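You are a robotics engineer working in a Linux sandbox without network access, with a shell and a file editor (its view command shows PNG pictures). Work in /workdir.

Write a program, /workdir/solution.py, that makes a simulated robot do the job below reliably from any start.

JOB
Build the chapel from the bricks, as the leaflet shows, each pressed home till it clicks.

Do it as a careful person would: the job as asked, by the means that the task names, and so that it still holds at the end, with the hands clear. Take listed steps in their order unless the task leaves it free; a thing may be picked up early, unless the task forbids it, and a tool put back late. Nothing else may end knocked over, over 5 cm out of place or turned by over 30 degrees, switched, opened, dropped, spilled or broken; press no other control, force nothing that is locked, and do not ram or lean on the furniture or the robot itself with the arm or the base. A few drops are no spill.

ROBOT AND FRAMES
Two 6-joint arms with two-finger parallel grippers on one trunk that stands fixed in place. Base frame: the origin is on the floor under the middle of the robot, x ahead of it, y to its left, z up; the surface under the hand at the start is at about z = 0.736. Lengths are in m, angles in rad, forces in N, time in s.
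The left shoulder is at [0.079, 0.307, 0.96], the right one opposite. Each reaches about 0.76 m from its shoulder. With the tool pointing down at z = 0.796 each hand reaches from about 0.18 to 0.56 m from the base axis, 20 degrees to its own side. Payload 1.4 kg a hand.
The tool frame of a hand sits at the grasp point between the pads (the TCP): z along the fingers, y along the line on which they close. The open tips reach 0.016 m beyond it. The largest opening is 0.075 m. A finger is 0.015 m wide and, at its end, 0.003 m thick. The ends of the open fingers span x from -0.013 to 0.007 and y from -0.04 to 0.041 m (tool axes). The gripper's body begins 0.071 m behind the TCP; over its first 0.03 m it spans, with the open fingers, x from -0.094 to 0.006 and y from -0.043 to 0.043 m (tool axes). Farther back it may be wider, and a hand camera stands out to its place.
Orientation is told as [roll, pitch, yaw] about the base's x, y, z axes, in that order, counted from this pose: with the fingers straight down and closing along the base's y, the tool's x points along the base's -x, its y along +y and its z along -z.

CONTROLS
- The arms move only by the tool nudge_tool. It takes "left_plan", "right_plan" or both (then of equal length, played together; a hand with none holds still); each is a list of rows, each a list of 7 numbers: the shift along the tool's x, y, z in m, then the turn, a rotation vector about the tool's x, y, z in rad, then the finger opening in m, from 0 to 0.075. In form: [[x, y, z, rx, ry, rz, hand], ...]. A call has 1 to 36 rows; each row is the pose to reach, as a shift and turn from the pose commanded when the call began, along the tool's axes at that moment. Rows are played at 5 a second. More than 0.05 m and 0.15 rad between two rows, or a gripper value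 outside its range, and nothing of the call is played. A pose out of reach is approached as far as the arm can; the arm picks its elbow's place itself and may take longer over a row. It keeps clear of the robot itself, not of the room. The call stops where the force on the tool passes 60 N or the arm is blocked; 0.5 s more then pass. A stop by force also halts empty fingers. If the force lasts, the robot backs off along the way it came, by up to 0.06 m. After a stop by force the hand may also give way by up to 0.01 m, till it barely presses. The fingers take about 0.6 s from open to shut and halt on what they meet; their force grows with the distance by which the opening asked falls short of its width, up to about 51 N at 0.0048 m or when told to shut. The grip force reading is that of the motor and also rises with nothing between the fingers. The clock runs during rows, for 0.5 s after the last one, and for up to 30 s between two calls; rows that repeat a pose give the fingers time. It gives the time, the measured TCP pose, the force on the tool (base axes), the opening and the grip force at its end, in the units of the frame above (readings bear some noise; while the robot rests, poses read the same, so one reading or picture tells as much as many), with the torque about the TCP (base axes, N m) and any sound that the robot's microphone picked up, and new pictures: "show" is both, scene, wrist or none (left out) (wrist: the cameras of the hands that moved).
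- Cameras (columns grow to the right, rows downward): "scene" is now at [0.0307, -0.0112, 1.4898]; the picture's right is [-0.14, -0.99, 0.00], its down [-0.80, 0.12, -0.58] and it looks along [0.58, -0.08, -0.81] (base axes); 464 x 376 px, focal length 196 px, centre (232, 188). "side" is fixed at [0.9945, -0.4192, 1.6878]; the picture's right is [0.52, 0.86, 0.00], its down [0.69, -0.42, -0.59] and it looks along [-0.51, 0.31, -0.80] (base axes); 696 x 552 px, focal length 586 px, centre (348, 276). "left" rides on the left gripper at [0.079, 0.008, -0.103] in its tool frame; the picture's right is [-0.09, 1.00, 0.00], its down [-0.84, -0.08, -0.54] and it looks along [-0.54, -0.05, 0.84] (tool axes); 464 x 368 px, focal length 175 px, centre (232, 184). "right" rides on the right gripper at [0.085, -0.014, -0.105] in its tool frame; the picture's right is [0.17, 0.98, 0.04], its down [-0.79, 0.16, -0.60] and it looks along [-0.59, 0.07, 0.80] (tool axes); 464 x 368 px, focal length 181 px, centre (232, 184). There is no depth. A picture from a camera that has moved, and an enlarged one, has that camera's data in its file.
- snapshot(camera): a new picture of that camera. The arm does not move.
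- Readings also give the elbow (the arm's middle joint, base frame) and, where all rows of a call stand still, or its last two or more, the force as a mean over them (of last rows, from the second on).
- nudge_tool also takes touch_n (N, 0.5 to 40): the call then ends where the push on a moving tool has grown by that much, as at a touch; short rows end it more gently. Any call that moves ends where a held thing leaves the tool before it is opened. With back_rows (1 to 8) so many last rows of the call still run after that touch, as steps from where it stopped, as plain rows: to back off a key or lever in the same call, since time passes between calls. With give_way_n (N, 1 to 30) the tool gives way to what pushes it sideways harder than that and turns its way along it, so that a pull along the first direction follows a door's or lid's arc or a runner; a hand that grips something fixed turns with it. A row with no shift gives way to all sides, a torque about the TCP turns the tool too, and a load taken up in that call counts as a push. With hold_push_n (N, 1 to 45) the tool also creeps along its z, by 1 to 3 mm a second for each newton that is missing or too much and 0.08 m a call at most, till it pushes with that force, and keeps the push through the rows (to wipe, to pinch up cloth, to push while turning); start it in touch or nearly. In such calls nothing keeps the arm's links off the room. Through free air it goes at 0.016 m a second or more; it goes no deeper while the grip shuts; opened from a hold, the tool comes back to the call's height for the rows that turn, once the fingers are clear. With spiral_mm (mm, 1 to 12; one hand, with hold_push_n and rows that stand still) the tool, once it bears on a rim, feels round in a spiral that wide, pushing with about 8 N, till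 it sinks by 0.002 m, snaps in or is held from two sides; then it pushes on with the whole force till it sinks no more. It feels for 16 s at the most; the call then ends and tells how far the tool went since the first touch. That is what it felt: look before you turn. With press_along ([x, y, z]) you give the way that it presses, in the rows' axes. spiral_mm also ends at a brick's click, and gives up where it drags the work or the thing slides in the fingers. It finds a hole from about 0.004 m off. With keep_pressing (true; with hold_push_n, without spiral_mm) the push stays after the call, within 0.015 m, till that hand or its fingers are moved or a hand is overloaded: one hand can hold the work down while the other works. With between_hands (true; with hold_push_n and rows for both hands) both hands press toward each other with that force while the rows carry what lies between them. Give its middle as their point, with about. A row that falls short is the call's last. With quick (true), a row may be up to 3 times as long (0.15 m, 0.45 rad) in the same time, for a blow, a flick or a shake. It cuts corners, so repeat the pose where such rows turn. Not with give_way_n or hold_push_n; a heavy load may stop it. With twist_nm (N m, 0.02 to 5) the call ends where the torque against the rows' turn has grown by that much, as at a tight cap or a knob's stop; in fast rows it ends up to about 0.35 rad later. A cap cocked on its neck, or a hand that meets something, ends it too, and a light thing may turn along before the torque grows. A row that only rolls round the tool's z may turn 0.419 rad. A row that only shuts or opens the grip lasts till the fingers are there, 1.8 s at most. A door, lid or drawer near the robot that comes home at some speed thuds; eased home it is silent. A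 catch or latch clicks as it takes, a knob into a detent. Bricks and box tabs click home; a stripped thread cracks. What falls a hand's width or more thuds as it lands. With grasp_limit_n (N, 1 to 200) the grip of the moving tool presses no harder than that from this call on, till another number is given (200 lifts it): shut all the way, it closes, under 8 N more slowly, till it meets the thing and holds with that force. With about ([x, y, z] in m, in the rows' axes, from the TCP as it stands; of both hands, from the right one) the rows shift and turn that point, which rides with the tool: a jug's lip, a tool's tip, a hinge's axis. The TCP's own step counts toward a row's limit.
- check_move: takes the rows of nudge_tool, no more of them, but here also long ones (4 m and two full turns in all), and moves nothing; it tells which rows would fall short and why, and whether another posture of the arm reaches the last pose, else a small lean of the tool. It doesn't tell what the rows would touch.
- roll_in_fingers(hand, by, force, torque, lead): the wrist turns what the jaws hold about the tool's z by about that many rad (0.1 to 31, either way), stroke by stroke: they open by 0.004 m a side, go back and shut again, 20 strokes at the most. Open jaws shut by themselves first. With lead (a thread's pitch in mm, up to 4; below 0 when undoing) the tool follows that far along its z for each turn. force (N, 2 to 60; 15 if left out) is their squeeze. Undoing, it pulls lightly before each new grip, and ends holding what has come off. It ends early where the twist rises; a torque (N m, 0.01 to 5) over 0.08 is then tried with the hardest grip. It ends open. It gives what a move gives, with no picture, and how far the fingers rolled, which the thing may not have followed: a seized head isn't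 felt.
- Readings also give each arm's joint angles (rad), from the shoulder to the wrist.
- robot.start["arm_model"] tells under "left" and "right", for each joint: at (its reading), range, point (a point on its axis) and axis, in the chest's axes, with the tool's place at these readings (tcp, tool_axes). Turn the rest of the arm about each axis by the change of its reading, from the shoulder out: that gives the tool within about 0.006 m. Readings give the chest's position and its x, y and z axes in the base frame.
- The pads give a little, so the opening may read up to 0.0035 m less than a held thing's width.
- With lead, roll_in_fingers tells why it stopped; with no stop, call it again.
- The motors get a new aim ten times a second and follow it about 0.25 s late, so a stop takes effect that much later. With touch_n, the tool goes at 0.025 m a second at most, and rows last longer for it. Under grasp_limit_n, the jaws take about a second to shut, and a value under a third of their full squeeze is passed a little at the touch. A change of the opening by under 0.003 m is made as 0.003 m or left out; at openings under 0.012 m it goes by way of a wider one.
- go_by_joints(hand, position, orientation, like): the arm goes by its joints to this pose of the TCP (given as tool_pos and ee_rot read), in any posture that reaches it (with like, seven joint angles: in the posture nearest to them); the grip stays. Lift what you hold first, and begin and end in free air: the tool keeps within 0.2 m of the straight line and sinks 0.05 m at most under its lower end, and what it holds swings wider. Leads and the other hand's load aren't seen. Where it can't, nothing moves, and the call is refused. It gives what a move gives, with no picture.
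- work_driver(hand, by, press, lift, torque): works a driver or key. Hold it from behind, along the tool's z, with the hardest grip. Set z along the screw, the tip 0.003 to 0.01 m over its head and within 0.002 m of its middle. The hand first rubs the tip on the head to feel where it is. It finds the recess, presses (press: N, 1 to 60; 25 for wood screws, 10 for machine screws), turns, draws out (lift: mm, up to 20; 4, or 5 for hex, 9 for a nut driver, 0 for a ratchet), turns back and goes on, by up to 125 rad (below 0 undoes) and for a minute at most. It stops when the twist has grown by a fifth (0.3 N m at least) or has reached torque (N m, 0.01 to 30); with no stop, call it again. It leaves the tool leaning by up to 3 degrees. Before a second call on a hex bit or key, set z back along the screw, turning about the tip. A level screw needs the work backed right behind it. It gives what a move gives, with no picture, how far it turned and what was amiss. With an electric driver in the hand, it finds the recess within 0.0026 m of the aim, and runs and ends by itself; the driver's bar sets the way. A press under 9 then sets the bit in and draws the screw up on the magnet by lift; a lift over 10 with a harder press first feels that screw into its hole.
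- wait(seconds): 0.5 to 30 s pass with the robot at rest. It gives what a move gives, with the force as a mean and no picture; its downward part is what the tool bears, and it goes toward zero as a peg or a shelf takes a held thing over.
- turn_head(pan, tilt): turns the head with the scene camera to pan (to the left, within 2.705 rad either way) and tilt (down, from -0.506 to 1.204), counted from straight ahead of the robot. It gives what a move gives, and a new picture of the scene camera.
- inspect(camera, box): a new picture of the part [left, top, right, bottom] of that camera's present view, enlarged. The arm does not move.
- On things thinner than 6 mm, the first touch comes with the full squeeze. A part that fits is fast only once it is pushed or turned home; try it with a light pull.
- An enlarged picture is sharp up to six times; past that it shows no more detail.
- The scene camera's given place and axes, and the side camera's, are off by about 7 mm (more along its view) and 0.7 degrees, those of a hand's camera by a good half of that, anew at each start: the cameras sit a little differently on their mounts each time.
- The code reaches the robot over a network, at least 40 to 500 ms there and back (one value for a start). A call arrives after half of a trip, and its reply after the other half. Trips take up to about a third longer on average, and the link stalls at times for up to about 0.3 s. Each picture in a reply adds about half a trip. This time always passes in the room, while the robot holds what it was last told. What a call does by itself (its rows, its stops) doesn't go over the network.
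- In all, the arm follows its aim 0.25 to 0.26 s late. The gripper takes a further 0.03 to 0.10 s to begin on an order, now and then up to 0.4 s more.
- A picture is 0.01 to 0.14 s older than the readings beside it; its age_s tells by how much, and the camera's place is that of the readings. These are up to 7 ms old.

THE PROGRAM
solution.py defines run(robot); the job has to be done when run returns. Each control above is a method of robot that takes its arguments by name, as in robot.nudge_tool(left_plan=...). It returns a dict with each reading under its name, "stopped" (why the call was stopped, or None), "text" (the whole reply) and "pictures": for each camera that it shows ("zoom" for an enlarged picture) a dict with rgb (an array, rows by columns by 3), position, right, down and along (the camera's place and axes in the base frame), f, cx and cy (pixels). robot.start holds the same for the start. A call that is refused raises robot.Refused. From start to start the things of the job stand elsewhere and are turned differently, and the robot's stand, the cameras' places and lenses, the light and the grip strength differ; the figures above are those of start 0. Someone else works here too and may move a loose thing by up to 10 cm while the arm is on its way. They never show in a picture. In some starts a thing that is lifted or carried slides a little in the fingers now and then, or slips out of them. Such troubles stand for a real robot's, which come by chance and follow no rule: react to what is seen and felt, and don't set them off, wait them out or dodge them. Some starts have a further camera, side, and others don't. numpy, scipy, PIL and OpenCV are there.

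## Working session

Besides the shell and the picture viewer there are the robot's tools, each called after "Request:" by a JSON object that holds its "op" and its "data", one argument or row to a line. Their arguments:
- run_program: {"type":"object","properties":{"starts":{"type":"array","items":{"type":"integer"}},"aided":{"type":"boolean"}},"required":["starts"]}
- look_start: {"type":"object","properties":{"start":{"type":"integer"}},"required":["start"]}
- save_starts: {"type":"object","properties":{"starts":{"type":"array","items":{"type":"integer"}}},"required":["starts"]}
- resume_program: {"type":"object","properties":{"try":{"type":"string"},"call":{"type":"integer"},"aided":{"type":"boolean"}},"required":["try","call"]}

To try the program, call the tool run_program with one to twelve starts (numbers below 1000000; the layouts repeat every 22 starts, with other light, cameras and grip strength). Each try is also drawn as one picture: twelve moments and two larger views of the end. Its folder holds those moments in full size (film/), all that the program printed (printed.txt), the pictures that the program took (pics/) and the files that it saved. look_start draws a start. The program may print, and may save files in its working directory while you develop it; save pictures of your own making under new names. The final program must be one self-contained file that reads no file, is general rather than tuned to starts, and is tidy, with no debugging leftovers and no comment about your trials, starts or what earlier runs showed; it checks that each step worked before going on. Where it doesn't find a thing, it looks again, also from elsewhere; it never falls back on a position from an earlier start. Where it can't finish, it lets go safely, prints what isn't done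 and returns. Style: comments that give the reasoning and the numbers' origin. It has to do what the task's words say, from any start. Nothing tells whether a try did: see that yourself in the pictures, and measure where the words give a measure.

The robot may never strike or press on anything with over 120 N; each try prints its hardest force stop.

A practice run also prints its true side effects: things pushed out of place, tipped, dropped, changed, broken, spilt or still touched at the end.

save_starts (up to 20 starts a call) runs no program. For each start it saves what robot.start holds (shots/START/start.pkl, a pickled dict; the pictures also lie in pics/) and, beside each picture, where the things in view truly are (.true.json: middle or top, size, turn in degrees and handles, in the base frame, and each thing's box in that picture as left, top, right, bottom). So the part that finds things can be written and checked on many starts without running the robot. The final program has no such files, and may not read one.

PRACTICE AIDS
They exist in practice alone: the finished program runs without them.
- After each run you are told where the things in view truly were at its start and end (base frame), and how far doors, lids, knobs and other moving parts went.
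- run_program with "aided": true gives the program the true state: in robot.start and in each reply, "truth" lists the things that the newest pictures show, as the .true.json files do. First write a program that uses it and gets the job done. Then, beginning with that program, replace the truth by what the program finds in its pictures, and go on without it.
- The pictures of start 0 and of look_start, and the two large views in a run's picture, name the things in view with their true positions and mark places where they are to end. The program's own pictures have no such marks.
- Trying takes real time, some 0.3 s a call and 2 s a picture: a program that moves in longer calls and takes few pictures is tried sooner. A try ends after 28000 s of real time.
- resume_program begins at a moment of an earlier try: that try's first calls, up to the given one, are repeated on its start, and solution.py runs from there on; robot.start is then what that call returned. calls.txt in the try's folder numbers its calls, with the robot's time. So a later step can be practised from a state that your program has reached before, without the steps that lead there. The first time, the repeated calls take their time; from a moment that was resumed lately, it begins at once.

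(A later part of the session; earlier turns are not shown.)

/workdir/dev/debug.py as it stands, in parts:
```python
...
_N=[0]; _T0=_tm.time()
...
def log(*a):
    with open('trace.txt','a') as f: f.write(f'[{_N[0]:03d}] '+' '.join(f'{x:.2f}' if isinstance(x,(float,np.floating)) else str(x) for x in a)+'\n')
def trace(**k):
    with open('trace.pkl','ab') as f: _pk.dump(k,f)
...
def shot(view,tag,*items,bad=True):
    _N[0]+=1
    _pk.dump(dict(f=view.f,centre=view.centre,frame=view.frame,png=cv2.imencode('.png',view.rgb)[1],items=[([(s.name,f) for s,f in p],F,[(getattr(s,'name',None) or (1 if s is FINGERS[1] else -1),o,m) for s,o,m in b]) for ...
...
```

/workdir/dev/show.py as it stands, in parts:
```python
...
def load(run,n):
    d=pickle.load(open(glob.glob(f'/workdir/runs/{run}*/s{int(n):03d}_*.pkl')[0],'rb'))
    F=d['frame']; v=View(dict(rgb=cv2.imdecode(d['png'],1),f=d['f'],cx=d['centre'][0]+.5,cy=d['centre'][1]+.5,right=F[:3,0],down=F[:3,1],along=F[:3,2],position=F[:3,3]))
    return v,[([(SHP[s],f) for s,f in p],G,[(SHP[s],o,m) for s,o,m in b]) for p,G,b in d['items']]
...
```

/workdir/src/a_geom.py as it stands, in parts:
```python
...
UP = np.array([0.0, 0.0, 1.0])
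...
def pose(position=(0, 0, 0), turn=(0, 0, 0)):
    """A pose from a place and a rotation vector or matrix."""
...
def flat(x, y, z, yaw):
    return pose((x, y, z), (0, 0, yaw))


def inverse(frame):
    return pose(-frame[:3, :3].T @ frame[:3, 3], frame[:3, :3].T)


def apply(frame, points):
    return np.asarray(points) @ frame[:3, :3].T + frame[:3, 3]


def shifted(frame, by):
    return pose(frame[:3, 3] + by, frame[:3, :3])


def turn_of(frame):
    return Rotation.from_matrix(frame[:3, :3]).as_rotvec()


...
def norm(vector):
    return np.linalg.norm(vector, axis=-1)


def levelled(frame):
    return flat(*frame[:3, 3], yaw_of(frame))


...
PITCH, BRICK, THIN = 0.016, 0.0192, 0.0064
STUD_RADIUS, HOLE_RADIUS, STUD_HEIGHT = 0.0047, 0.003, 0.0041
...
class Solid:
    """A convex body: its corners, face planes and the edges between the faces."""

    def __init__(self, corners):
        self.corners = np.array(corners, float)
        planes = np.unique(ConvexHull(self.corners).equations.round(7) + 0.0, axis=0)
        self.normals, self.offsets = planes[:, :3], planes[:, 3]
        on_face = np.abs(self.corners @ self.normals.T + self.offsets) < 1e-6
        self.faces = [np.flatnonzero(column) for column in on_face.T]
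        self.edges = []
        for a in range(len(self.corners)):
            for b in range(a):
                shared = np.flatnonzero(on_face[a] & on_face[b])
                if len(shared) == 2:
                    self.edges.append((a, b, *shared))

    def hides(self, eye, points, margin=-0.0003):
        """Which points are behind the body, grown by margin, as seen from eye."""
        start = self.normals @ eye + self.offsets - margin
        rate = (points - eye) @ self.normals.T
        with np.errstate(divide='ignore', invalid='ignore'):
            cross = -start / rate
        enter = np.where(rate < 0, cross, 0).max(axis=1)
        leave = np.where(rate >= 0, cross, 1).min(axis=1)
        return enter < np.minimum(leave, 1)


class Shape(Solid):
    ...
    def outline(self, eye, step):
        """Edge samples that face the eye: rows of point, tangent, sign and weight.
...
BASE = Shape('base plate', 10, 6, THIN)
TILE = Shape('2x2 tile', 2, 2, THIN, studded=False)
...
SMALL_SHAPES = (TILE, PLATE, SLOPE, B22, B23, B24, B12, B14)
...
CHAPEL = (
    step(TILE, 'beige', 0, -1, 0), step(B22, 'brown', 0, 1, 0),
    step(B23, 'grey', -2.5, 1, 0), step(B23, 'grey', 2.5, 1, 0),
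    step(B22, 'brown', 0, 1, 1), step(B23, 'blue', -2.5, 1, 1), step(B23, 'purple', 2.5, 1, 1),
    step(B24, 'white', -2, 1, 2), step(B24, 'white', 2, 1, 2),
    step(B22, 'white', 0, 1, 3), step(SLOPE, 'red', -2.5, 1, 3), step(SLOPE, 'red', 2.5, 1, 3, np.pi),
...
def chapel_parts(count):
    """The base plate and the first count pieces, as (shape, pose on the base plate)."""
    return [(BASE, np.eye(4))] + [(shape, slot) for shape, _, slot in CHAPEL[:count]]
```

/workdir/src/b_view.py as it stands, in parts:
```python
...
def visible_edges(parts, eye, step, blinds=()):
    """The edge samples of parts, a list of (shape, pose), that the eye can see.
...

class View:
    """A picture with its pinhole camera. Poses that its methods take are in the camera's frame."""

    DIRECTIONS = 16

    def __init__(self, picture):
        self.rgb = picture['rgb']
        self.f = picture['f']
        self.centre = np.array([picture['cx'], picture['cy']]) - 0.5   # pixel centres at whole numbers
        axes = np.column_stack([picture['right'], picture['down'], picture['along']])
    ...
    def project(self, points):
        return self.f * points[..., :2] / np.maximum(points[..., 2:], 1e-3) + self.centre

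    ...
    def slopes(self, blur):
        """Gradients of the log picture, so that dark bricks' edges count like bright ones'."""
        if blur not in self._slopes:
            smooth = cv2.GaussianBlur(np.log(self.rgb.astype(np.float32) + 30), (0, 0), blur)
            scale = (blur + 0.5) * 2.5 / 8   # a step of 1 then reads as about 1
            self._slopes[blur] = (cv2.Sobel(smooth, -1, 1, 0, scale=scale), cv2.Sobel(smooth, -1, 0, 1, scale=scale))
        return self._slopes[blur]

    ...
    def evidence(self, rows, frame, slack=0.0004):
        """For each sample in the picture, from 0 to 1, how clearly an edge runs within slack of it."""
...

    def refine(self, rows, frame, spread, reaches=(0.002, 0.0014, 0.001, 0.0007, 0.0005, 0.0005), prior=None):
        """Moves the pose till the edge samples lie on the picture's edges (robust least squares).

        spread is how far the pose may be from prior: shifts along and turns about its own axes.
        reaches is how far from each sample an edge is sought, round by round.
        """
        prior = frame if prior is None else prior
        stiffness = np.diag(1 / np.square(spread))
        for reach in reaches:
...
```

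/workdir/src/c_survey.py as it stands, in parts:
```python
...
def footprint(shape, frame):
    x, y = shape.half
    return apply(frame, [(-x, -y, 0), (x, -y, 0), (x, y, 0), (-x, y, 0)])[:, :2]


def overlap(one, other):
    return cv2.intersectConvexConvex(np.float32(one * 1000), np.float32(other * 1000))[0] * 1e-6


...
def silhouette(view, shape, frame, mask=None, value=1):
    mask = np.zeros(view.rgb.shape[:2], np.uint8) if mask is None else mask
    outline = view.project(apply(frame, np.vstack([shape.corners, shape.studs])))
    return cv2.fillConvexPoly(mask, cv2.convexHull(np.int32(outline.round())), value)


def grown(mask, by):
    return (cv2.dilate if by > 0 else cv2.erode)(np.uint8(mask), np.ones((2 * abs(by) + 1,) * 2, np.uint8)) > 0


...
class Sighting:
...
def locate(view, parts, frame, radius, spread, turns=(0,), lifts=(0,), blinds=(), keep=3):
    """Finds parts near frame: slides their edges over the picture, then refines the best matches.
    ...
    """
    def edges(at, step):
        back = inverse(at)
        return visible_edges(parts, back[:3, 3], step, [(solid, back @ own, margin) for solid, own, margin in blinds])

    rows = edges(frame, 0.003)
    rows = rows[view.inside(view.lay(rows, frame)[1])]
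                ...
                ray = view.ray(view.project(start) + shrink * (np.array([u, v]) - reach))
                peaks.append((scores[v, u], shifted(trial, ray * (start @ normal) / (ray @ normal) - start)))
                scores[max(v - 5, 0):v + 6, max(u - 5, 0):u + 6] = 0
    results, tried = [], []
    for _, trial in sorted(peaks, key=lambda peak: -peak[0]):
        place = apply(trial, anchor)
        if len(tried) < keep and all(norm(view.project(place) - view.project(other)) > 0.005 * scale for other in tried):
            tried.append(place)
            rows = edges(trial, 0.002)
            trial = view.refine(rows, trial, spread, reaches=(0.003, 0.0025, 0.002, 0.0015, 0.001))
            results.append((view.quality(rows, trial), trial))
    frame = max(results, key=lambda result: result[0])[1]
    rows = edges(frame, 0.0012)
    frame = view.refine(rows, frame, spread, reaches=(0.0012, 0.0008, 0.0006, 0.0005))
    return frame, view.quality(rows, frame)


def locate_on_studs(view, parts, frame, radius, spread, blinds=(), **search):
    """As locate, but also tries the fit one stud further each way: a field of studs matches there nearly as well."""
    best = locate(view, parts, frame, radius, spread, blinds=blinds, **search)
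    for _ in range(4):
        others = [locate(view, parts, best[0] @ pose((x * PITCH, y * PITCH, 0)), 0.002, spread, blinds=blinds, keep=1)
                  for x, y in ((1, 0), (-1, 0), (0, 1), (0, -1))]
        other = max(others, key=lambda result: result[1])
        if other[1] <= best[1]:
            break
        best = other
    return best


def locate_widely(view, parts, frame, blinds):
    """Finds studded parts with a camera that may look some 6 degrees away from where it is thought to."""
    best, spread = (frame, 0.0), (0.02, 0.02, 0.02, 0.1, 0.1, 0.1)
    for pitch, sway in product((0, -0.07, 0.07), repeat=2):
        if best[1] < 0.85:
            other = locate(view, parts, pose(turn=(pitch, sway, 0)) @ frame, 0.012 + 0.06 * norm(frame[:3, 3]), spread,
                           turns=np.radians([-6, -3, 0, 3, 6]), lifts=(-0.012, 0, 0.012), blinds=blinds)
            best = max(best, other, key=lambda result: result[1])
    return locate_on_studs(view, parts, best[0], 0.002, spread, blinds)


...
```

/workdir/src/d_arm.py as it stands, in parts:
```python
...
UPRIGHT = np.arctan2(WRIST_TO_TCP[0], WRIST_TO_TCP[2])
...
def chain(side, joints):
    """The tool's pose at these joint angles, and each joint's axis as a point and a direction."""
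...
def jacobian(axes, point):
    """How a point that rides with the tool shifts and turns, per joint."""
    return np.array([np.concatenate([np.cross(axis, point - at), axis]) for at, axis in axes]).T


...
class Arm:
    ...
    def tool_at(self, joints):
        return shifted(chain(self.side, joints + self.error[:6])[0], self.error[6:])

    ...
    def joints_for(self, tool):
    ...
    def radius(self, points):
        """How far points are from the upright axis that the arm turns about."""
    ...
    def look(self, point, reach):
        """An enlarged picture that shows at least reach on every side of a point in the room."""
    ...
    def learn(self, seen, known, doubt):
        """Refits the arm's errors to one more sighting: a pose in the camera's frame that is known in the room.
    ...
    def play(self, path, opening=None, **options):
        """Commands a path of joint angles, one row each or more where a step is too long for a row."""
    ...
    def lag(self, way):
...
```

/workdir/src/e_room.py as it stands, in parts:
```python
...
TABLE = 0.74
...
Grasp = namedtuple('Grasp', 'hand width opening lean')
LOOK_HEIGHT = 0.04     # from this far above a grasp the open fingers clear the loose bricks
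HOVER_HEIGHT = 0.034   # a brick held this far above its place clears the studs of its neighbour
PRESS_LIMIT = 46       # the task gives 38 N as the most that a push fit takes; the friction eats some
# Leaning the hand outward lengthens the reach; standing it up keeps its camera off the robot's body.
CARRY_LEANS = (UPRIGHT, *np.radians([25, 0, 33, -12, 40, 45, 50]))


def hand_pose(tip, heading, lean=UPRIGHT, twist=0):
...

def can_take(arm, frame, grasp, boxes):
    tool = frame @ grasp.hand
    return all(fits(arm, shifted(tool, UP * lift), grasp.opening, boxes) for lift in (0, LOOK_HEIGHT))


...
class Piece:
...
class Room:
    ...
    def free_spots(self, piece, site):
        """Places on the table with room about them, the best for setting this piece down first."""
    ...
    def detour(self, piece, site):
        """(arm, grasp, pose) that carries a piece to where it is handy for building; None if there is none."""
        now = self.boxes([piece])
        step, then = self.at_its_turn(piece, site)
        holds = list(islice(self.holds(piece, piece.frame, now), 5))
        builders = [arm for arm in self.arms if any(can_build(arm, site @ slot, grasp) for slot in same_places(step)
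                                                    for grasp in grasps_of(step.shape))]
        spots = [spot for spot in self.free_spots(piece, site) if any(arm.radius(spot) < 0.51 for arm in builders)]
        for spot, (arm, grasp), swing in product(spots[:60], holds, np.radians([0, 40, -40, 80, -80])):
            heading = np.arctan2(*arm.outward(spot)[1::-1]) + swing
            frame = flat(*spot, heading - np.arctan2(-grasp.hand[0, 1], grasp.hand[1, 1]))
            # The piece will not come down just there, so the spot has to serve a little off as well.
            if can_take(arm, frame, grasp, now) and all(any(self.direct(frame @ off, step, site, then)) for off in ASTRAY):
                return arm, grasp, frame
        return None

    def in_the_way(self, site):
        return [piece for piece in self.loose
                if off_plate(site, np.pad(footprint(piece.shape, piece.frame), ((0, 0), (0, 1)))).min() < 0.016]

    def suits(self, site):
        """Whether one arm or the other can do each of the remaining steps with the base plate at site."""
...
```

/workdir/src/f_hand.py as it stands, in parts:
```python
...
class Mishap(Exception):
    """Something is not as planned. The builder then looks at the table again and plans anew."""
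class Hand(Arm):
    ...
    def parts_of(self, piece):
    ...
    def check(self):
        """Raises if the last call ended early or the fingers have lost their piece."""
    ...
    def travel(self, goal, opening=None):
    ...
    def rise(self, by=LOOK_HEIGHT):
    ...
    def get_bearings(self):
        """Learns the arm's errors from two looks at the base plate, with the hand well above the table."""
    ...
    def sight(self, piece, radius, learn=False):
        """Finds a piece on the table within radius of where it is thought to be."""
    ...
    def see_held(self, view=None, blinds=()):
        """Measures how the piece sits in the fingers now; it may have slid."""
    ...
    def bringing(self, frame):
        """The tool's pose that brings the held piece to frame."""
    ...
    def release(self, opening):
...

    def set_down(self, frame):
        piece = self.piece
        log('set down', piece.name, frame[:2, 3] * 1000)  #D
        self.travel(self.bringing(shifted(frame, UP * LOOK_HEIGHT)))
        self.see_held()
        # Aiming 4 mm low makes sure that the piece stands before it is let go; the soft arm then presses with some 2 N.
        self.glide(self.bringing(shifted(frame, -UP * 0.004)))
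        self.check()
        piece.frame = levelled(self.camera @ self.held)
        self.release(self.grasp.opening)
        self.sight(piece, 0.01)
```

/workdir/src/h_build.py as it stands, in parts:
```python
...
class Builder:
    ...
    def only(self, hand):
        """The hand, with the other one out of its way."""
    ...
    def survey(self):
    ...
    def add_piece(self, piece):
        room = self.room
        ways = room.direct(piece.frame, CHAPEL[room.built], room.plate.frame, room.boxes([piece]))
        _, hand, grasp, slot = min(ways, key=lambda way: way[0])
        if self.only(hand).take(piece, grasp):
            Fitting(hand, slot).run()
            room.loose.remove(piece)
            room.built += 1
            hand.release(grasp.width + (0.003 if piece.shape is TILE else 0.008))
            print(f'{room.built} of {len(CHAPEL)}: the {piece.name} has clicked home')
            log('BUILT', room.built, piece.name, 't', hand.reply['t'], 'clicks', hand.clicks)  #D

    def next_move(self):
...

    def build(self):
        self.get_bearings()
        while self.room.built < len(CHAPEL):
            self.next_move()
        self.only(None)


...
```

```bash
cd /workdir; python3 - <<'E'
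s=open('src/b_view.py').read()
s=s.replace('''class View:
''','''def seen_edges(parts, frame, step, blinds=()):
    """As visible_edges, with the parts' pose and the blinds given in the camera's frame."""
    back = inverse(frame)
    return visible_edges(parts, back[:3, 3], step, [(solid, back @ own, margin) for solid, own, margin in blinds])


class View:
''')
s=s.replace('''    def refine(self''','''    def support(self, rows, frame):
        """How much of the picture the samples explain, less how much they claim that is not there."""
        seen, inside = self.evidence(rows, frame)
        return ((seen - 0.5) * rows[:, 7] * inside).sum()

    def refine(self''')
open('src/b_view.py','w').write(s)

s=open('src/c_survey.py').read()
s=s.replace('''    def edges(at, step):
        back = inverse(at)
        return visible_edges(parts, back[:3, 3], step, [(solid, back @ own, margin) for solid, own, margin in blinds])

    rows = edges(frame, 0.003)''','''    rows = seen_edges(parts, frame, 0.003, blinds)''')
s=s.replace("rows = edges(trial, 0.002)","rows = seen_edges(parts, trial, 0.002, blinds)").replace("rows = edges(frame, 0.0012)","rows = seen_edges(parts, frame, 0.0012, blinds)")
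a=s.index('    best = locate(view, parts, frame, radius, spread, blinds=blinds, **search)'); b=s.index('def locate_widely')
s=s[:a]+'''    def support(at):
        return view.support(seen_edges(parts, at, 0.002, blinds), at)

    best = locate(view, parts, frame, radius, spread, blinds=blinds, **search)
    for _ in range(8):
        others = [locate(view, parts, best[0] @ pose((x * PITCH, y * PITCH, 0)), 0.002, spread, blinds=blinds, keep=1)
                  for x, y in ((1, 0), (-1, 0), (0, 1), (0, -1))]
        other = max(others, key=lambda result: support(result[0]))
        if support(other[0]) <= support(best[0]) + 10:
            break
        best = other
    return best


'''+s[b:]
open('src/c_survey.py','w').write(s)

s=open('src/f_hand.py').read()
s=s.replace('''    def set_down(self, frame):
        piece = self.piece
        log('set down', piece.name, frame[:2, 3] * 1000)  #D
        self.travel(self.bringing(shifted(frame, UP * LOOK_HEIGHT)))
        self.see_held()
''','''    def clutter(self, frame):
        """The length of sharp edges, but for those of known things, where the held piece is to come down."""
        shape, back = self.piece.shape, inverse(self.camera)
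        view = self.look(frame[:3, 3], shape.radius + 0.02)
        scale = view.f / apply(back, frame[:3, 3])[2]
        spot = grown(silhouette(view, shape, back @ frame), round(0.004 * scale))
        known = [(shape, self.held)] + [part[:2] for part in self.blinds()]
        for piece in [self.room.plate] + self.room.loose:
            known += [(part, back @ piece.frame @ slot) for part, slot in self.parts_of(piece) if piece is not self.piece]
        hidden = np.zeros(spot.shape, np.uint8)
        for solid, own in known:
            silhouette(view, solid, own, hidden)
        steep = np.hypot(*view.slopes(0.8)).max(axis=2) > 0.25
        shot(view, 'spot', ([(shape, np.eye(4))], back @ frame, [(s, o, 0) for s, o in known]))  #D
        return (steep & spot & ~grown(hidden, round(0.006 * scale))).sum() / 3 / scale   # such an edge is 3 pixels wide

    def set_down(self, frame):
        piece = self.piece
        log('set down', piece.name, frame[:2, 3] * 1000)  #D
        self.travel(self.bringing(shifted(frame, UP * LOOK_HEIGHT)))
        self.see_held()
        clutter = self.clutter(frame)
        log('  clutter', clutter * 1000)  #D
        if clutter > 0.03:
            raise Mishap(f'something lies where the {piece.name} was to be set down')
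''')
open('src/f_hand.py','w').write(s)

s=open('src/c_survey.py').read()
s=s.replace('''    outline = view.project(apply(frame, np.vstack([shape.corners, shape.studs])))
    return cv2.fillConvexPoly(mask, cv2.convexHull(np.int32(outline.round())), value)''','''    points = apply(frame, np.vstack([shape.corners, shape.studs]))
    if points[:, 2].min() > 0.01:
        cv2.fillConvexPoly(mask, cv2.convexHull(np.int32(view.project(points).round())), value)
    return mask''')
open('src/c_survey.py','w').write(s)
s=open('src/a_geom.py').read()
s=s.replace('''    """A convex body: its corners, face planes and the edges between the faces."""
''','''    """A convex body: its corners, face planes and the edges between the faces."""

    studs = np.zeros((0, 3))
''')
open('src/a_geom.py','w').write(s)
E
cat > src/g_fit.py <<'E'


# ---------------------------------------------------------------- fitting a piece on its studs

class Fitting:
    """Sets the held piece on the studs of its place and presses it home.

    The studs only take a piece that is within a third of a millimetre, the arm lands it within
    about one, and a piece that is slid over the studs drags the light base plate along. So the
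    piece is set down lightly, measured, lifted and set down anew, till it sinks onto the studs.
    """

    TRIES = 60
    TRY_FORCE = 8        # sinks a piece that has found its studs by half their height or more
    LIFT = 0.01          # between tries; the piece then stays below the top of a neighbour
    SPREAD = (0.005, 0.005, 0.005, 0.03, 0.03, 0.05)
    PITCH_JOINTS = np.array([0, 1, 1, 1, 0, 0], bool)

    def __init__(self, hand, slot):
        self.hand, self.room, self.slot, self.shape = hand, hand.room, slot, hand.piece.shape
        self.place = self.room.plate.frame @ slot
        self.parts = [(shape, inverse(slot) @ frame) for shape, frame in chapel_parts(self.room.built)]
        self.beside = [(shape, frame) for shape, frame in self.parts[1:] if abs(frame[2, 3]) < 0.001]
        # The side on which the piece will touch a neighbour, in the place's axes.
        self.toward = np.zeros(3)
        for way in ((1, 0, 0), (-1, 0, 0), (0, 1, 0), (0, -1, 0)):
            nudged = footprint(self.shape, pose(np.multiply(way, 0.002)))
            if any(overlap(nudged, footprint(*part)) > 1e-5 for part in self.beside):
                self.toward += way
        self.offset = None   # the piece's pose, as seen from its place
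        self.slant = None    # the line of sight to the piece, per unit of descent
        self.clicks = hand.clicks

    def measure(self, wide=False, pressed=False):
        """Measures the piece and the chapel in one picture, so that the camera's errors cancel.

        Pressed, the links bend by more than the readings tell, but the piece stays where it was on the studs.
        """
        hand = self.hand
        view = hand.look((apply(hand.camera @ hand.held, self.shape.middle) + self.place[:3, 3]) / 2, 0.1 if wide else 0.047)
        guess = hand.held @ inverse(self.offset) if pressed else inverse(hand.camera) @ self.place
        if not wide:
            hand.see_held(view, [(shape, guess @ frame, 0.001) for shape, frame in self.beside])
        blinds = hand.blinds() + [(self.shape, hand.held, 0.001)]
        seen, quality = locate(view, self.parts, guess, 0.005, self.SPREAD, lifts=(0, 0.003) if pressed else (0,), blinds=blinds, keep=2)
        if wide or quality < 0.7:
            seen, quality = locate_on_studs(view, self.parts, guess, 0.014, self.SPREAD, blinds,
                                            turns=(-0.1, -0.05, 0, 0.05, 0.1), lifts=(-0.005, 0, 0.005))
        self.note = f'q {hand.qh:.2f} {quality:.2f} moved {six(inverse(guess) @ seen)[[0, 1, 5]]}'  #D
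        shot(view, 'fit', (hand.parts_of(hand.piece), hand.held, hand.blinds()), (self.parts, seen, blinds))  #D
        if quality < 0.6:
            raise Mishap('the chapel is not where it was seen')
        self.place, self.offset = hand.camera @ seen, inverse(seen) @ hand.held
        self.slant = apply(hand.held, self.shape.middle) @ seen[:3, :3]
        self.slant /= -self.slant[2]
        self.room.plate.frame = levelled(self.place) @ inverse(self.slot)
        return seen

    def hover(self):
        """Brings the piece over its place, 5 mm off from a neighbour. False if the chapel is not there any more."""
        hand, expected = self.hand, levelled(self.place)
        hand.travel(hand.bringing(expected @ pose(UP * HOVER_HEIGHT - 0.005 * self.toward)))
        hand.see_held()
        seen = self.measure(wide=True)
        log('  hover', six(self.offset), self.note, 'tilt', np.degrees(turn_of(self.place @ inverse(levelled(self.place))))[:2])  #D
        if norm(self.place[:3, 3] - expected[:3, 3]) > 0.02:
            raise Mishap('the base plate has been moved')
        expected[2, 3] = TABLE + self.slot[2, 3]
        hand.learn(seen, expected, (0.008, 0.008, 0.002, 0.008, 0.008, 0.05))
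        self.place = hand.camera @ seen

    def rates(self):
        """How the piece shifts and turns, in its place's axes, per joint."""
        hand = self.hand
        axes = chain(hand.side, hand.joints + hand.error[:6])[1]
        rates = jacobian(axes, (hand.camera @ hand.held)[:3, 3] - hand.error[6:])
        return np.vstack([self.place[:3, :3].T @ rates[:3], self.place[:3, :3].T @ rates[3:]])

    def correction(self, miss, joints):
        """The turns of these joints that best undo a miss, and what is left of it, in what the studs allow."""
        allowed = np.array([0.00025, 0.00025, 0.00025, 0.02, 0.02, 0.0004 / self.shape.radius])
        rates = self.rates() * joints / allowed[:, None]
        turns = np.linalg.lstsq(rates, -miss / allowed, rcond=None)[0]
        return turns, norm(rates @ turns + miss / allowed)

    def pushing(self, joints, force):
        """Aims that press the piece straight down with force. The big joints' friction is added."""
        lead = self.hand.pushing(-force * self.place[:3, 2], self.place[:3, 3], joints)
        return joints + lead + self.hand.lag(np.sign(lead)) * (0, 1, 1, 0, 0, 0)

    def peck(self, landing, moving, height):
        """Lifts the piece and sets it down at the joint angles landing.

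        Joints that are not in moving keep their aims in the middle of their play, so friction holds them.
        The others take a run-up, always the same way, which leads toward the neighbour if there is one.
        """
        hand = self.hand
        tool, toward = hand.tool_at(landing), self.place[:3, :3] @ self.toward
        outward = flat(0, 0, 0, landing[0] + hand.error[0])[:3, 0]
        back = height * self.place[:3, 2] - 0.003 * outward * (outward @ toward)
        drop = (landing - hand.joints_for(shifted(tool, back))) * self.PITCH_JOINTS
        sideways = moving & ~self.PITCH_JOINTS
        run = np.where(self.toward @ self.rates()[:3] < 0, -1, 1) * hand.RUN_UP * sideways
        drop_lag, run_lag = hand.lag(np.sign(drop)), hand.lag(np.sign(run))
        raised = landing - drop + hand.lag(-np.sign(drop))
        aims = [np.where(self.PITCH_JOINTS, raised, hand.joints)] * (1 if sideways.any() else 2)
        if sideways.any():
            aims += [raised - run + hand.lag(-np.sign(run))] * 2 + [raised - run * share + run_lag for share in (0.6, 0.3)]
        aims += [landing - drop * share + drop_lag - run * rest + run_lag
                 for share, rest in ((1, 0.1), (0.75, 0), (0.5, 0), (0.25, 0))]
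        # Aiming 3 mm too deep keeps all joints running, and the path straight, till the piece touches.
        aims += [landing + drop * share * 0.003 / height + drop_lag for share in (0, 1)]
        aims += [aims[-1] + hand.pushing(-self.TRY_FORCE * self.place[:3, 2], self.place[:3, 3], landing)] * 2
        hand.play(aims)
        hand.check()

    def sinking(self):
        """How high the piece is if it is on its studs, and how far it then is to the side of them.

        A picture tells directions to 0.05 mm here but distances only to about 1 mm, so the measured
        place is slid along the line of sight.
        """
        along = self.offset[:2, 3] @ self.slant[:2] / (self.slant[:2] @ self.slant[:2])
        place = self.offset[:3, 3] - along * self.slant
        return place[2], norm(place[:2])

    def is_home(self):
        height, aside = self.sinking()
        return abs(height) < 0.0007 and aside < 0.0008 and abs(self.offset[2, 3]) < 0.002

    def press(self):
        """Presses harder and harder till it clicks, as long as the piece is seen to be on its studs."""
        hand, pressed = self.hand, self.TRY_FORCE
        for force in (14, 23, 34, PRESS_LIMIT):
            hand.play([self.pushing(hand.joints, newtons) for newtons in ((pressed + force) / 2, force, force)])
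            pressed = force
            self.measure(pressed=True)
            log('  press', force, six(self.offset, 2), np.array(self.sinking()) * 1000, self.note, hand.reply[hand.name + '_wrist_force'], hand.clicks - self.clicks, hand.reply['stopped'])  #D
            trace(kind='press', step=self.room.built, arm=hand.name, force=force, offset=self.offset, slant=self.slant, clicks=hand.clicks - self.clicks)  #D
            if hand.reply['stopped'] or self.offset[2, 3] > 0.0025 or self.is_home() and hand.clicks > self.clicks:
                break
        hand.play([self.pushing(hand.joints, pressed * share) for share in (0.6, 0.3, 0.05)] + [hand.joints])
        self.measure(pressed=True)
        log('  relaxed', six(self.offset, 2), np.array(self.sinking()) * 1000, self.note)  #D
        return self.is_home()

    def run(self):
        hand = self.hand
        self.hover()
        trim, counts, rests = np.zeros(6), np.zeros(6), [STUD_HEIGHT - 0.0004]
        miss = np.concatenate([self.offset[:3, 3] - UP * STUD_HEIGHT, turn_of(self.offset)])
        for attempt in range(self.TRIES):
            high = miss[2] > 0.005
            if high:   # down past the neighbour first, well clear of it
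                moving = np.ones(6, bool)
                self.peck(hand.joints_for(hand.bringing(self.place @ pose(UP * STUD_HEIGHT - 0.004 * self.toward))), moving, 0.027)
            else:
                for joints in ((1, 2, 3), (0, 1, 2, 3), (0, 1, 2, 3, 5), range(6)):
                    moving = np.isin(np.arange(6), joints)
                    turns, left = self.correction(miss, moving)
                    if left < 1:
                        break
                self.peck(hand.joints + turns + trim * moving, moving, self.LIFT)
            self.measure()
            height = self.offset[2, 3] - np.median(rests)   # over the studs' tops
            trace(kind='peck', step=self.room.built, arm=hand.name, n=attempt, moving=moving, offset=self.offset, slant=self.slant, out=self.place[:3, :3].T @ hand.outward(self.place[:3, 3]), toward=self.toward, high=high, trim=self.rates() @ (trim * moving), height=height, joints=hand.joints, radius=hand.radius(self.place[:3, 3]))  #D
            log('  peck', attempt, ''.join(str(k + 1) for k in np.flatnonzero(moving)).ljust(6), six(self.offset, 2), ((self.offset[:3, 3] + self.slant * (self.offset[2, 3] - STUD_HEIGHT))[:2] * 1000), self.note, hand.clicks - self.clicks)  #D
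            if height < -0.0006 and self.sinking()[1] < 0.001 and self.press():
                return
            resting = abs(height) < 0.0012
            place = self.offset[:3, 3] + self.slant * ((self.offset[2, 3] if resting else np.median(rests)) - STUD_HEIGHT)
            miss = np.concatenate([place - UP * STUD_HEIGHT, turn_of(self.offset)])
            if resting:
                rests.append(self.offset[2, 3])
            if resting and not high:
                # What the landings miss by, on average, is a fault of the lags and is trimmed away.
                counts += moving
                share = np.maximum(1 / (counts + 1.5), 0.2)
                trim += share * self.correction(miss * (1, 1, 0, moving[4], moving[4], moving[5]), moving)[0]
        raise Mishap(f'the {hand.piece.name} does not go onto its studs')
E
python3 - <<'E'
s=open('/workdir/src/h_build.py').read()
s=s.replace("hand.release(grasp.width + (0.003 if piece.shape is TILE else 0.008))","hand.release(grasp.width + (0.003 if piece.shape is TILE else 0.014))")
a=s.index('    def build(self):')
s=s[:a]+'''    def recover(self):
        """After a mishap: lifts the hands clear, looks at the table and puts down what they hold."""
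        for hand in self.hands:
            if hand.tool[2, 3] < hand.home[2, 3] - 0.03:
                hand.rise()
        self.survey()
        self.settled, self.site = self.settled and self.room.suits(self.room.plate.frame), None
        for hand in self.hands:
            if hand.piece:
                frame = self.room.spot_for(hand)
                if frame is None:
                    raise Mishap(f'there is no room to set down the {hand.piece.name}')
                self.only(hand).set_down(frame)
                self.survey()

    def build(self):
        self.get_bearings()
        mishaps, upset = 0, False
        while self.room.built < len(CHAPEL):
            try:
                if upset:
                    self.recover()
                upset = False
                self.next_move()
            except Mishap as trouble:
                print(f'Looking again: {trouble}')
                log('MISHAP', trouble); dump(self)  #D
                mishaps, upset = mishaps + 1, True
                if mishaps > 5:
                    raise
        self.only(None)


def run(robot):
    builder = Builder(robot)
    try:
        builder.build()
    except Mishap as trouble:
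        print('Stopped:', trouble)
        log('STOP', trouble); dump(builder)  #D
'''
open('/workdir/src/h_build.py','w').write(s)
s=open('/workdir/src/e_room.py').read()
s=s.replace('''    def in_the_way(self, site):''','''    def spot_for(self, arm):
        """Any free pose on the table to which the arm can bring the piece that it holds; None if there is none."""
        boxes = self.boxes([arm.piece])
        for spot, swing in product(self.free_spots(arm.piece, self.plate.frame), SWINGS):
            frame = facing(arm, arm.grasp, spot, swing)
            if can_take(arm, frame, arm.grasp, boxes):
                return frame
        return None

    def in_the_way(self, site):''')
s=s.replace('''holds, np.radians([0, 40, -40, 80, -80])):
            heading = np.arctan2(*arm.outward(spot)[1::-1]) + swing
            frame = flat(*spot, heading - np.arctan2(-grasp.hand[0, 1], grasp.hand[1, 1]))
''','''holds, SWINGS):
            frame = facing(arm, grasp, spot, swing)
''')
s=s.replace('''def can_take(arm''','''def facing(arm, grasp, spot, swing):
    """The pose of a piece at spot that has the hand which holds it heading outward, but for swing."""
    heading = np.arctan2(*arm.outward(spot)[1::-1]) + swing
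    return flat(*spot, heading - np.arctan2(-grasp.hand[0, 1], grasp.hand[1, 1]))


def can_take(arm''')
s=s.replace('''CARRY_LEANS = (UPRIGHT, *np.radians([25, 0, 33, -12, 40, 45, 50]))
''','''CARRY_LEANS = (UPRIGHT, *np.radians([25, 0, 33, -12, 40, 45, 50]))
SWINGS = np.radians([0, 40, -40, 80, -80])
''')
open('/workdir/src/e_room.py','w').write(s)
E
cat >> dev/debug.py <<'E'
def dump(b):
    r=b.room; P=lambda p: p and (p.shape.name,p.colour,p.frame)
    _pk.dump(dict(plate=r.plate and r.plate.frame,outline=r.outline,leaflet=r.leaflet,found=[P(p) for p in r.loose],built=r.built,site=b.site,
        hands=[dict(joints=h.joints,error=h.error,mount=h.mount,width=h.width,held=h.held,grasp=h.grasp and tuple(h.grasp),piece=P(h.piece)) for h in b.hands]),open(f'd{_N[0]:03d}.pkl','wb'))
E
cat > dev/state.py <<'E'
import sys,glob; sys.path.insert(0,'/workdir/dev')
from lib import *
import lib
lib.log=print; lib.six=lambda F,d=1: np.r_[F[:3,3]*1000,np.degrees(turn_of(F))].round(d)
SHP={s.name:s for s in SMALL_SHAPES+(BASE,)}
class R: start=pickle.load(open('/workdir/shots/0/start.pkl','rb'))
def state(run,n=-1):
    d=pickle.load(open(sorted(glob.glob(f'/workdir/runs/{run}*/d[0-9][0-9][0-9]*.pkl'))[n],'rb'))
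    b=Builder(R); r=b.room; r.outline=d['outline']; r.leaflet=d['leaflet']; r.built=d['built']; b.site=d['site']
    r.plate=Piece(BASE,'green',d['plate']); r.loose=[Piece(SHP[s],c,f) for s,c,f in d['found']]
    for h,x in zip(b.hands,d['hands']):
        h.joints,h.error,h.mount,h.width,h.held=(x[k] for k in ('joints','error','mount','width','held'))
        h.grasp=x['grasp'] and Grasp(*x['grasp'])
        if x['piece']: h.piece=next((p for p in r.loose+[r.plate] if np.allclose(p.frame,x['piece'][2])),None) or Piece(SHP[x['piece'][0]],*x['piece'][1:])
    return b
E
cat > tmp/q6.py <<'E'
import sys; sys.path.insert(0,'dev')
from show import *
def six(F,d=1): return np.r_[F[:3,3]*1000,np.degrees(turn_of(F))].round(d)
v,items=load('021_start32',49); p,G,b=items[1]
for k in range(-1,5):
    F,q=locate(v,p,G@pose((k*PITCH,0,0)),.002,Fitting.SPREAD,blinds=b,keep=1); print(k,q,v.support(seen_edges(p,F,.002,b),F))
E
python3 tmp/q6.py; python3 dev/make.py
```

```text
-1 0.9478777081192846 331.76965050033203
0 0.9483457940103115 367.1777927923241
1 0.946125505907584 395.01077501981126
2 0.9450144103707293 417.9736770232952
3 0.9428051868105434 464.37330706247945
4 0.8544516717630696 406.3220742206223
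1899 lines
```

Request:
{"op": "run_program", "data": {
  "starts": [36,29,32],
  "aided": true
}}

```text
start 36: the program ran to its end; ended at 1601 s after 1231 calls; force stops 0; side effects: chapel is still touched; picture: runs/022_start36/film.png
truly, at the start (base frame, m): green base plate middle [0.293, -0.137, 0.749], turned 148.0 degrees; beige two-by-two building tile middle [0.273, -0.232, 0.747], turned -152.0 degrees; brown two-by-two brick middle [0.593, 0.238, 0.756], turned 59.0 degrees; grey two-by-three brick middle [0.395, -0.217, 0.756], turned 139.0 degrees; grey two-by-three brick middle [0.324, -0.004, 0.756], turned -124.0 degrees; blue two-by-three brick middle [0.668, 0.314, 0.756], turned 44.0 degrees; brown two-by-two brick middle [0.334, 0.144, 0.756], turned 34.0 degrees; purple two-by-three brick middle [0.517, -0.14, 0.756], turned 164.0 degrees; white two-by-four brick middle [0.434, -0.097, 0.756], turned 12.0 degrees; white two-by-four brick middle [0.645, 0.119, 0.756], turned -18.0 degrees; red two-by-three sloped brick middle [0.479, -0.444, 0.756], turned 57.0 degrees; white two-by-two brick middle [0.548, -0.331, 0.756], turned 122.0 degrees; red two-by-three sloped brick middle [0.597, -0.11, 0.756], turned -61.0 degrees; light blue two-by-two brick middle [0.427, -0.019, 0.756], turned 147.0 degrees; red two-by-two building plate middle [0.59, -0.26, 0.749], turned 113.0 degrees; yellow one-by-two brick middle [0.501, 0.084, 0.756], turned -29.0 degrees
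truly, at the end (base frame, m): green base plate middle [0.126, -0.518, 0.92], turned 103.0 degrees; beige two-by-two building tile middle [0.141, -0.514, 0.925], turned -77.0 degrees; brown two-by-two brick middle [0.109, -0.522, 0.952], turned -77.0 degrees; grey two-by-three brick middle [0.101, -0.483, 0.934], turned 103.0 degrees; grey two-by-three brick middle [0.119, -0.561, 0.932], turned 103.0 degrees; blue two-by-three brick middle [0.118, -0.561, 0.951], turned 103.0 degrees; brown two-by-two brick middle [0.11, -0.522, 0.933], turned 13.0 degrees; purple two-by-three brick middle [0.1, -0.483, 0.953], turned -77.0 degrees; white two-by-four brick middle [0.116, -0.554, 0.97], turned -77.0 degrees; white two-by-four brick middle [0.102, -0.492, 0.972], turned 103.0 degrees; red two-by-three sloped brick middle [0.479, -0.444, 0.756], turned 57.0 degrees; white two-by-two brick middle [0.109, -0.523, 0.99], turned 13.0 degrees; red two-by-three sloped brick middle [0.117, -0.563, 0.989], turned -77.0 degrees; light blue two-by-two brick middle [0.424, 0.101, 0.756], turned 139.0 degrees; red two-by-two building plate middle [0.59, -0.26, 0.749], turned 113.0 degrees; yellow one-by-two brick middle [0.501, 0.084, 0.756], turned -29.0 degrees
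1 of 18: the beige 2x2 tile has clicked home
2 of 18: the brown 2x2 brick has clicked home
3 of 18: the grey 2x3 brick has clicked home
4 of 18: the grey 2x3 brick has clicked home
5 of 18: the brown 2x2 brick has clicked home
6 of 18: the blue 2x3 brick has clicked home
7 of 18: the purple 2x3 brick has clicked home
8 of 18: the white 2x4 brick has clicked home
9 of 18: the white 2x4 brick has clicked home
10 of 18: the white 2x2 brick has clicked home
Looking again: the red 2x3 sloped brick does not go onto its studs
Looking again: the base plate is not in sight
Looking again: the base plate is not in sight
Looking again: the base plate is not in sight
Looking again: the base plate is not in sight
Looking again: the base plate is not in sight
Stopped: the base plate is not in sight

start 29: the program ran to its end; ended at 41 s after 29 calls; force stops 0; side effects: none; picture: runs/022_start29/film.png
truly, at the start (base frame, m): green base plate middle [0.498, 0.095, 0.754], turned 74.0 degrees; beige two-by-two building tile middle [0.607, 0.054, 0.752], turned 153.0 degrees; brown two-by-two brick middle [0.304, 0.082, 0.761], turned 84.0 degrees; grey two-by-three brick middle [0.283, -0.264, 0.761], turned -45.0 degrees; grey two-by-three brick middle [0.575, -0.072, 0.761], turned 58.0 degrees; blue two-by-three brick middle [0.574, -0.168, 0.761], turned 22.0 degrees; brown two-by-two brick middle [0.62, 0.343, 0.761], turned -22.0 degrees; purple two-by-three brick middle [0.25, 0.469, 0.761], turned 156.0 degrees; white two-by-four brick middle [0.368, 0.494, 0.761], turned -111.0 degrees; white two-by-four brick middle [0.707, 0.304, 0.761], turned -154.0 degrees; red two-by-three sloped brick middle [0.501, 0.249, 0.761], turned 59.0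 degrees; white two-by-two brick middle [0.563, 0.418, 0.761], turned 45.0 degrees; red two-by-three sloped brick middle [0.582, -0.267, 0.761], turned 98.0 degrees; light blue two-by-two brick middle [0.467, -0.116, 0.761], turned 148.0 degrees; red two-by-two building plate middle [0.44, -0.053, 0.754], turned 55.0 degrees; yellow one-by-two brick middle [0.384, 0.164, 0.761], turned 113.0 degrees
truly, at the end (base frame, m): green base plate middle [0.498, 0.095, 0.754], turned 74.0 degrees; beige two-by-two building tile middle [0.607, 0.054, 0.752], turned 153.0 degrees; brown two-by-two brick middle [0.304, 0.082, 0.761], turned 84.0 degrees; grey two-by-three brick middle [0.283, -0.264, 0.761], turned -45.0 degrees; grey two-by-three brick middle [0.575, -0.072, 0.761], turned 58.0 degrees; blue two-by-three brick middle [0.574, -0.168, 0.761], turned 22.0 degrees; brown two-by-two brick middle [0.62, 0.343, 0.761], turned -22.0 degrees; purple two-by-three brick middle [0.25, 0.469, 0.761], turned 156.0 degrees; white two-by-four brick middle [0.368, 0.494, 0.761], turned -111.0 degrees; white two-by-four brick middle [0.707, 0.304, 0.761], turned -154.0 degrees; red two-by-three sloped brick middle [0.501, 0.249, 0.761], turned 59.0 degrees; white two-by-two brick middle [0.563, 0.418, 0.761], turned 45.0 degrees; red two-by-three sloped brick middle [0.582, -0.267, 0.761], turned 98.0 degrees; light blue two-by-two brick middle [0.467, -0.116, 0.761], turned 148.0 degrees; red two-by-two building plate middle [0.44, -0.053, 0.754], turned 55.0 degrees; yellow one-by-two brick middle [0.384, 0.164, 0.761], turned 113.0 degrees
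Stopped: the right arm finds no clear way

start 32: the program ran to its end; ended at 1022 s after 631 calls; force stops 0; side effects: none; picture: runs/022_start32/film.png
truly, at the start (base frame, m): green base plate middle [0.457, -0.04, 0.746], turned 95.0 degrees; beige two-by-two building tile middle [0.576, -0.09, 0.744], turned -27.0 degrees; brown two-by-two brick middle [0.487, -0.418, 0.753], turned 171.0 degrees; grey two-by-three brick middle [0.559, -0.152, 0.753], turned -11.0 degrees; grey two-by-three brick middle [0.491, 0.201, 0.753], turned -124.0 degrees; blue two-by-three brick middle [0.594, 0.267, 0.753], turned -92.0 degrees; brown two-by-two brick middle [0.36, 0.111, 0.753], turned -10.0 degrees; purple two-by-three brick middle [0.37, -0.174, 0.753], turned -152.0 degrees; white two-by-four brick middle [0.462, 0.283, 0.753], turned -41.0 degrees; white two-by-four brick middle [0.338, 0.012, 0.753], turned 113.0 degrees; red two-by-three sloped brick middle [0.696, -0.13, 0.753], turned 19.0 degrees; white two-by-two brick middle [0.258, 0.186, 0.753], turned -169.0 degrees; red two-by-three sloped brick middle [0.486, -0.342, 0.753], turned 161.0 degrees; light blue two-by-two brick middle [0.4, 0.193, 0.753], turned -169.0 degrees; red two-by-two building plate middle [0.666, -0.223, 0.746], turned 40.0 degrees; yellow one-by-two brick middle [0.307, 0.345, 0.753], turned 13.0 degrees
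truly, at the end (base frame, m): green base plate middle [0.725, 0.146, 0.746], turned -94.0 degrees; beige two-by-two building tile middle [0.709, 0.147, 0.751], turned -4.0 degrees; brown two-by-two brick middle [0.741, 0.145, 0.778], turned -94.0 degrees; grey two-by-three brick middle [0.738, 0.105, 0.759], turned 86.0 degrees; grey two-by-three brick middle [0.743, 0.185, 0.759], turned -94.0 degrees; blue two-by-three brick middle [0.743, 0.185, 0.778], turned 86.0 degrees; brown two-by-two brick middle [0.741, 0.145, 0.759], turned -4.0 degrees; purple two-by-three brick middle [0.37, -0.174, 0.753], turned -152.0 degrees; white two-by-four brick middle [0.462, 0.283, 0.753], turned -41.0 degrees; white two-by-four brick middle [0.257, 0.092, 0.753], turned 96.0 degrees; red two-by-three sloped brick middle [0.502, -0.216, 0.753], turned 12.0 degrees; white two-by-two brick middle [0.258, 0.186, 0.753], turned -169.0 degrees; red two-by-three sloped brick middle [0.486, -0.342, 0.753], turned 161.0 degrees; light blue two-by-two brick middle [0.4, 0.193, 0.753], turned -169.0 degrees; red two-by-two building plate middle [0.382, -0.335, 0.746], turned -8.0 degrees; yellow one-by-two brick middle [0.439, -0.097, 0.753], turned -135.0 degrees
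1 of 18: the beige 2x2 tile has clicked home
2 of 18: the brown 2x2 brick has clicked home
3 of 18: the grey 2x3 brick has clicked home
4 of 18: the grey 2x3 brick has clicked home
5 of 18: the brown 2x2 brick has clicked home
6 of 18: the blue 2x3 brick has clicked home
Looking again: the purple 2x3 brick is out of reach
Looking again: the green base plate is not where it was seen
Looking again: the green base plate is not where it was seen
Looking again: the left hand does not settle on the green base plate
Looking again: there is no room to build within reach
Looking again: there is no room to build within reach
Stopped: there is no room to build within reach
```

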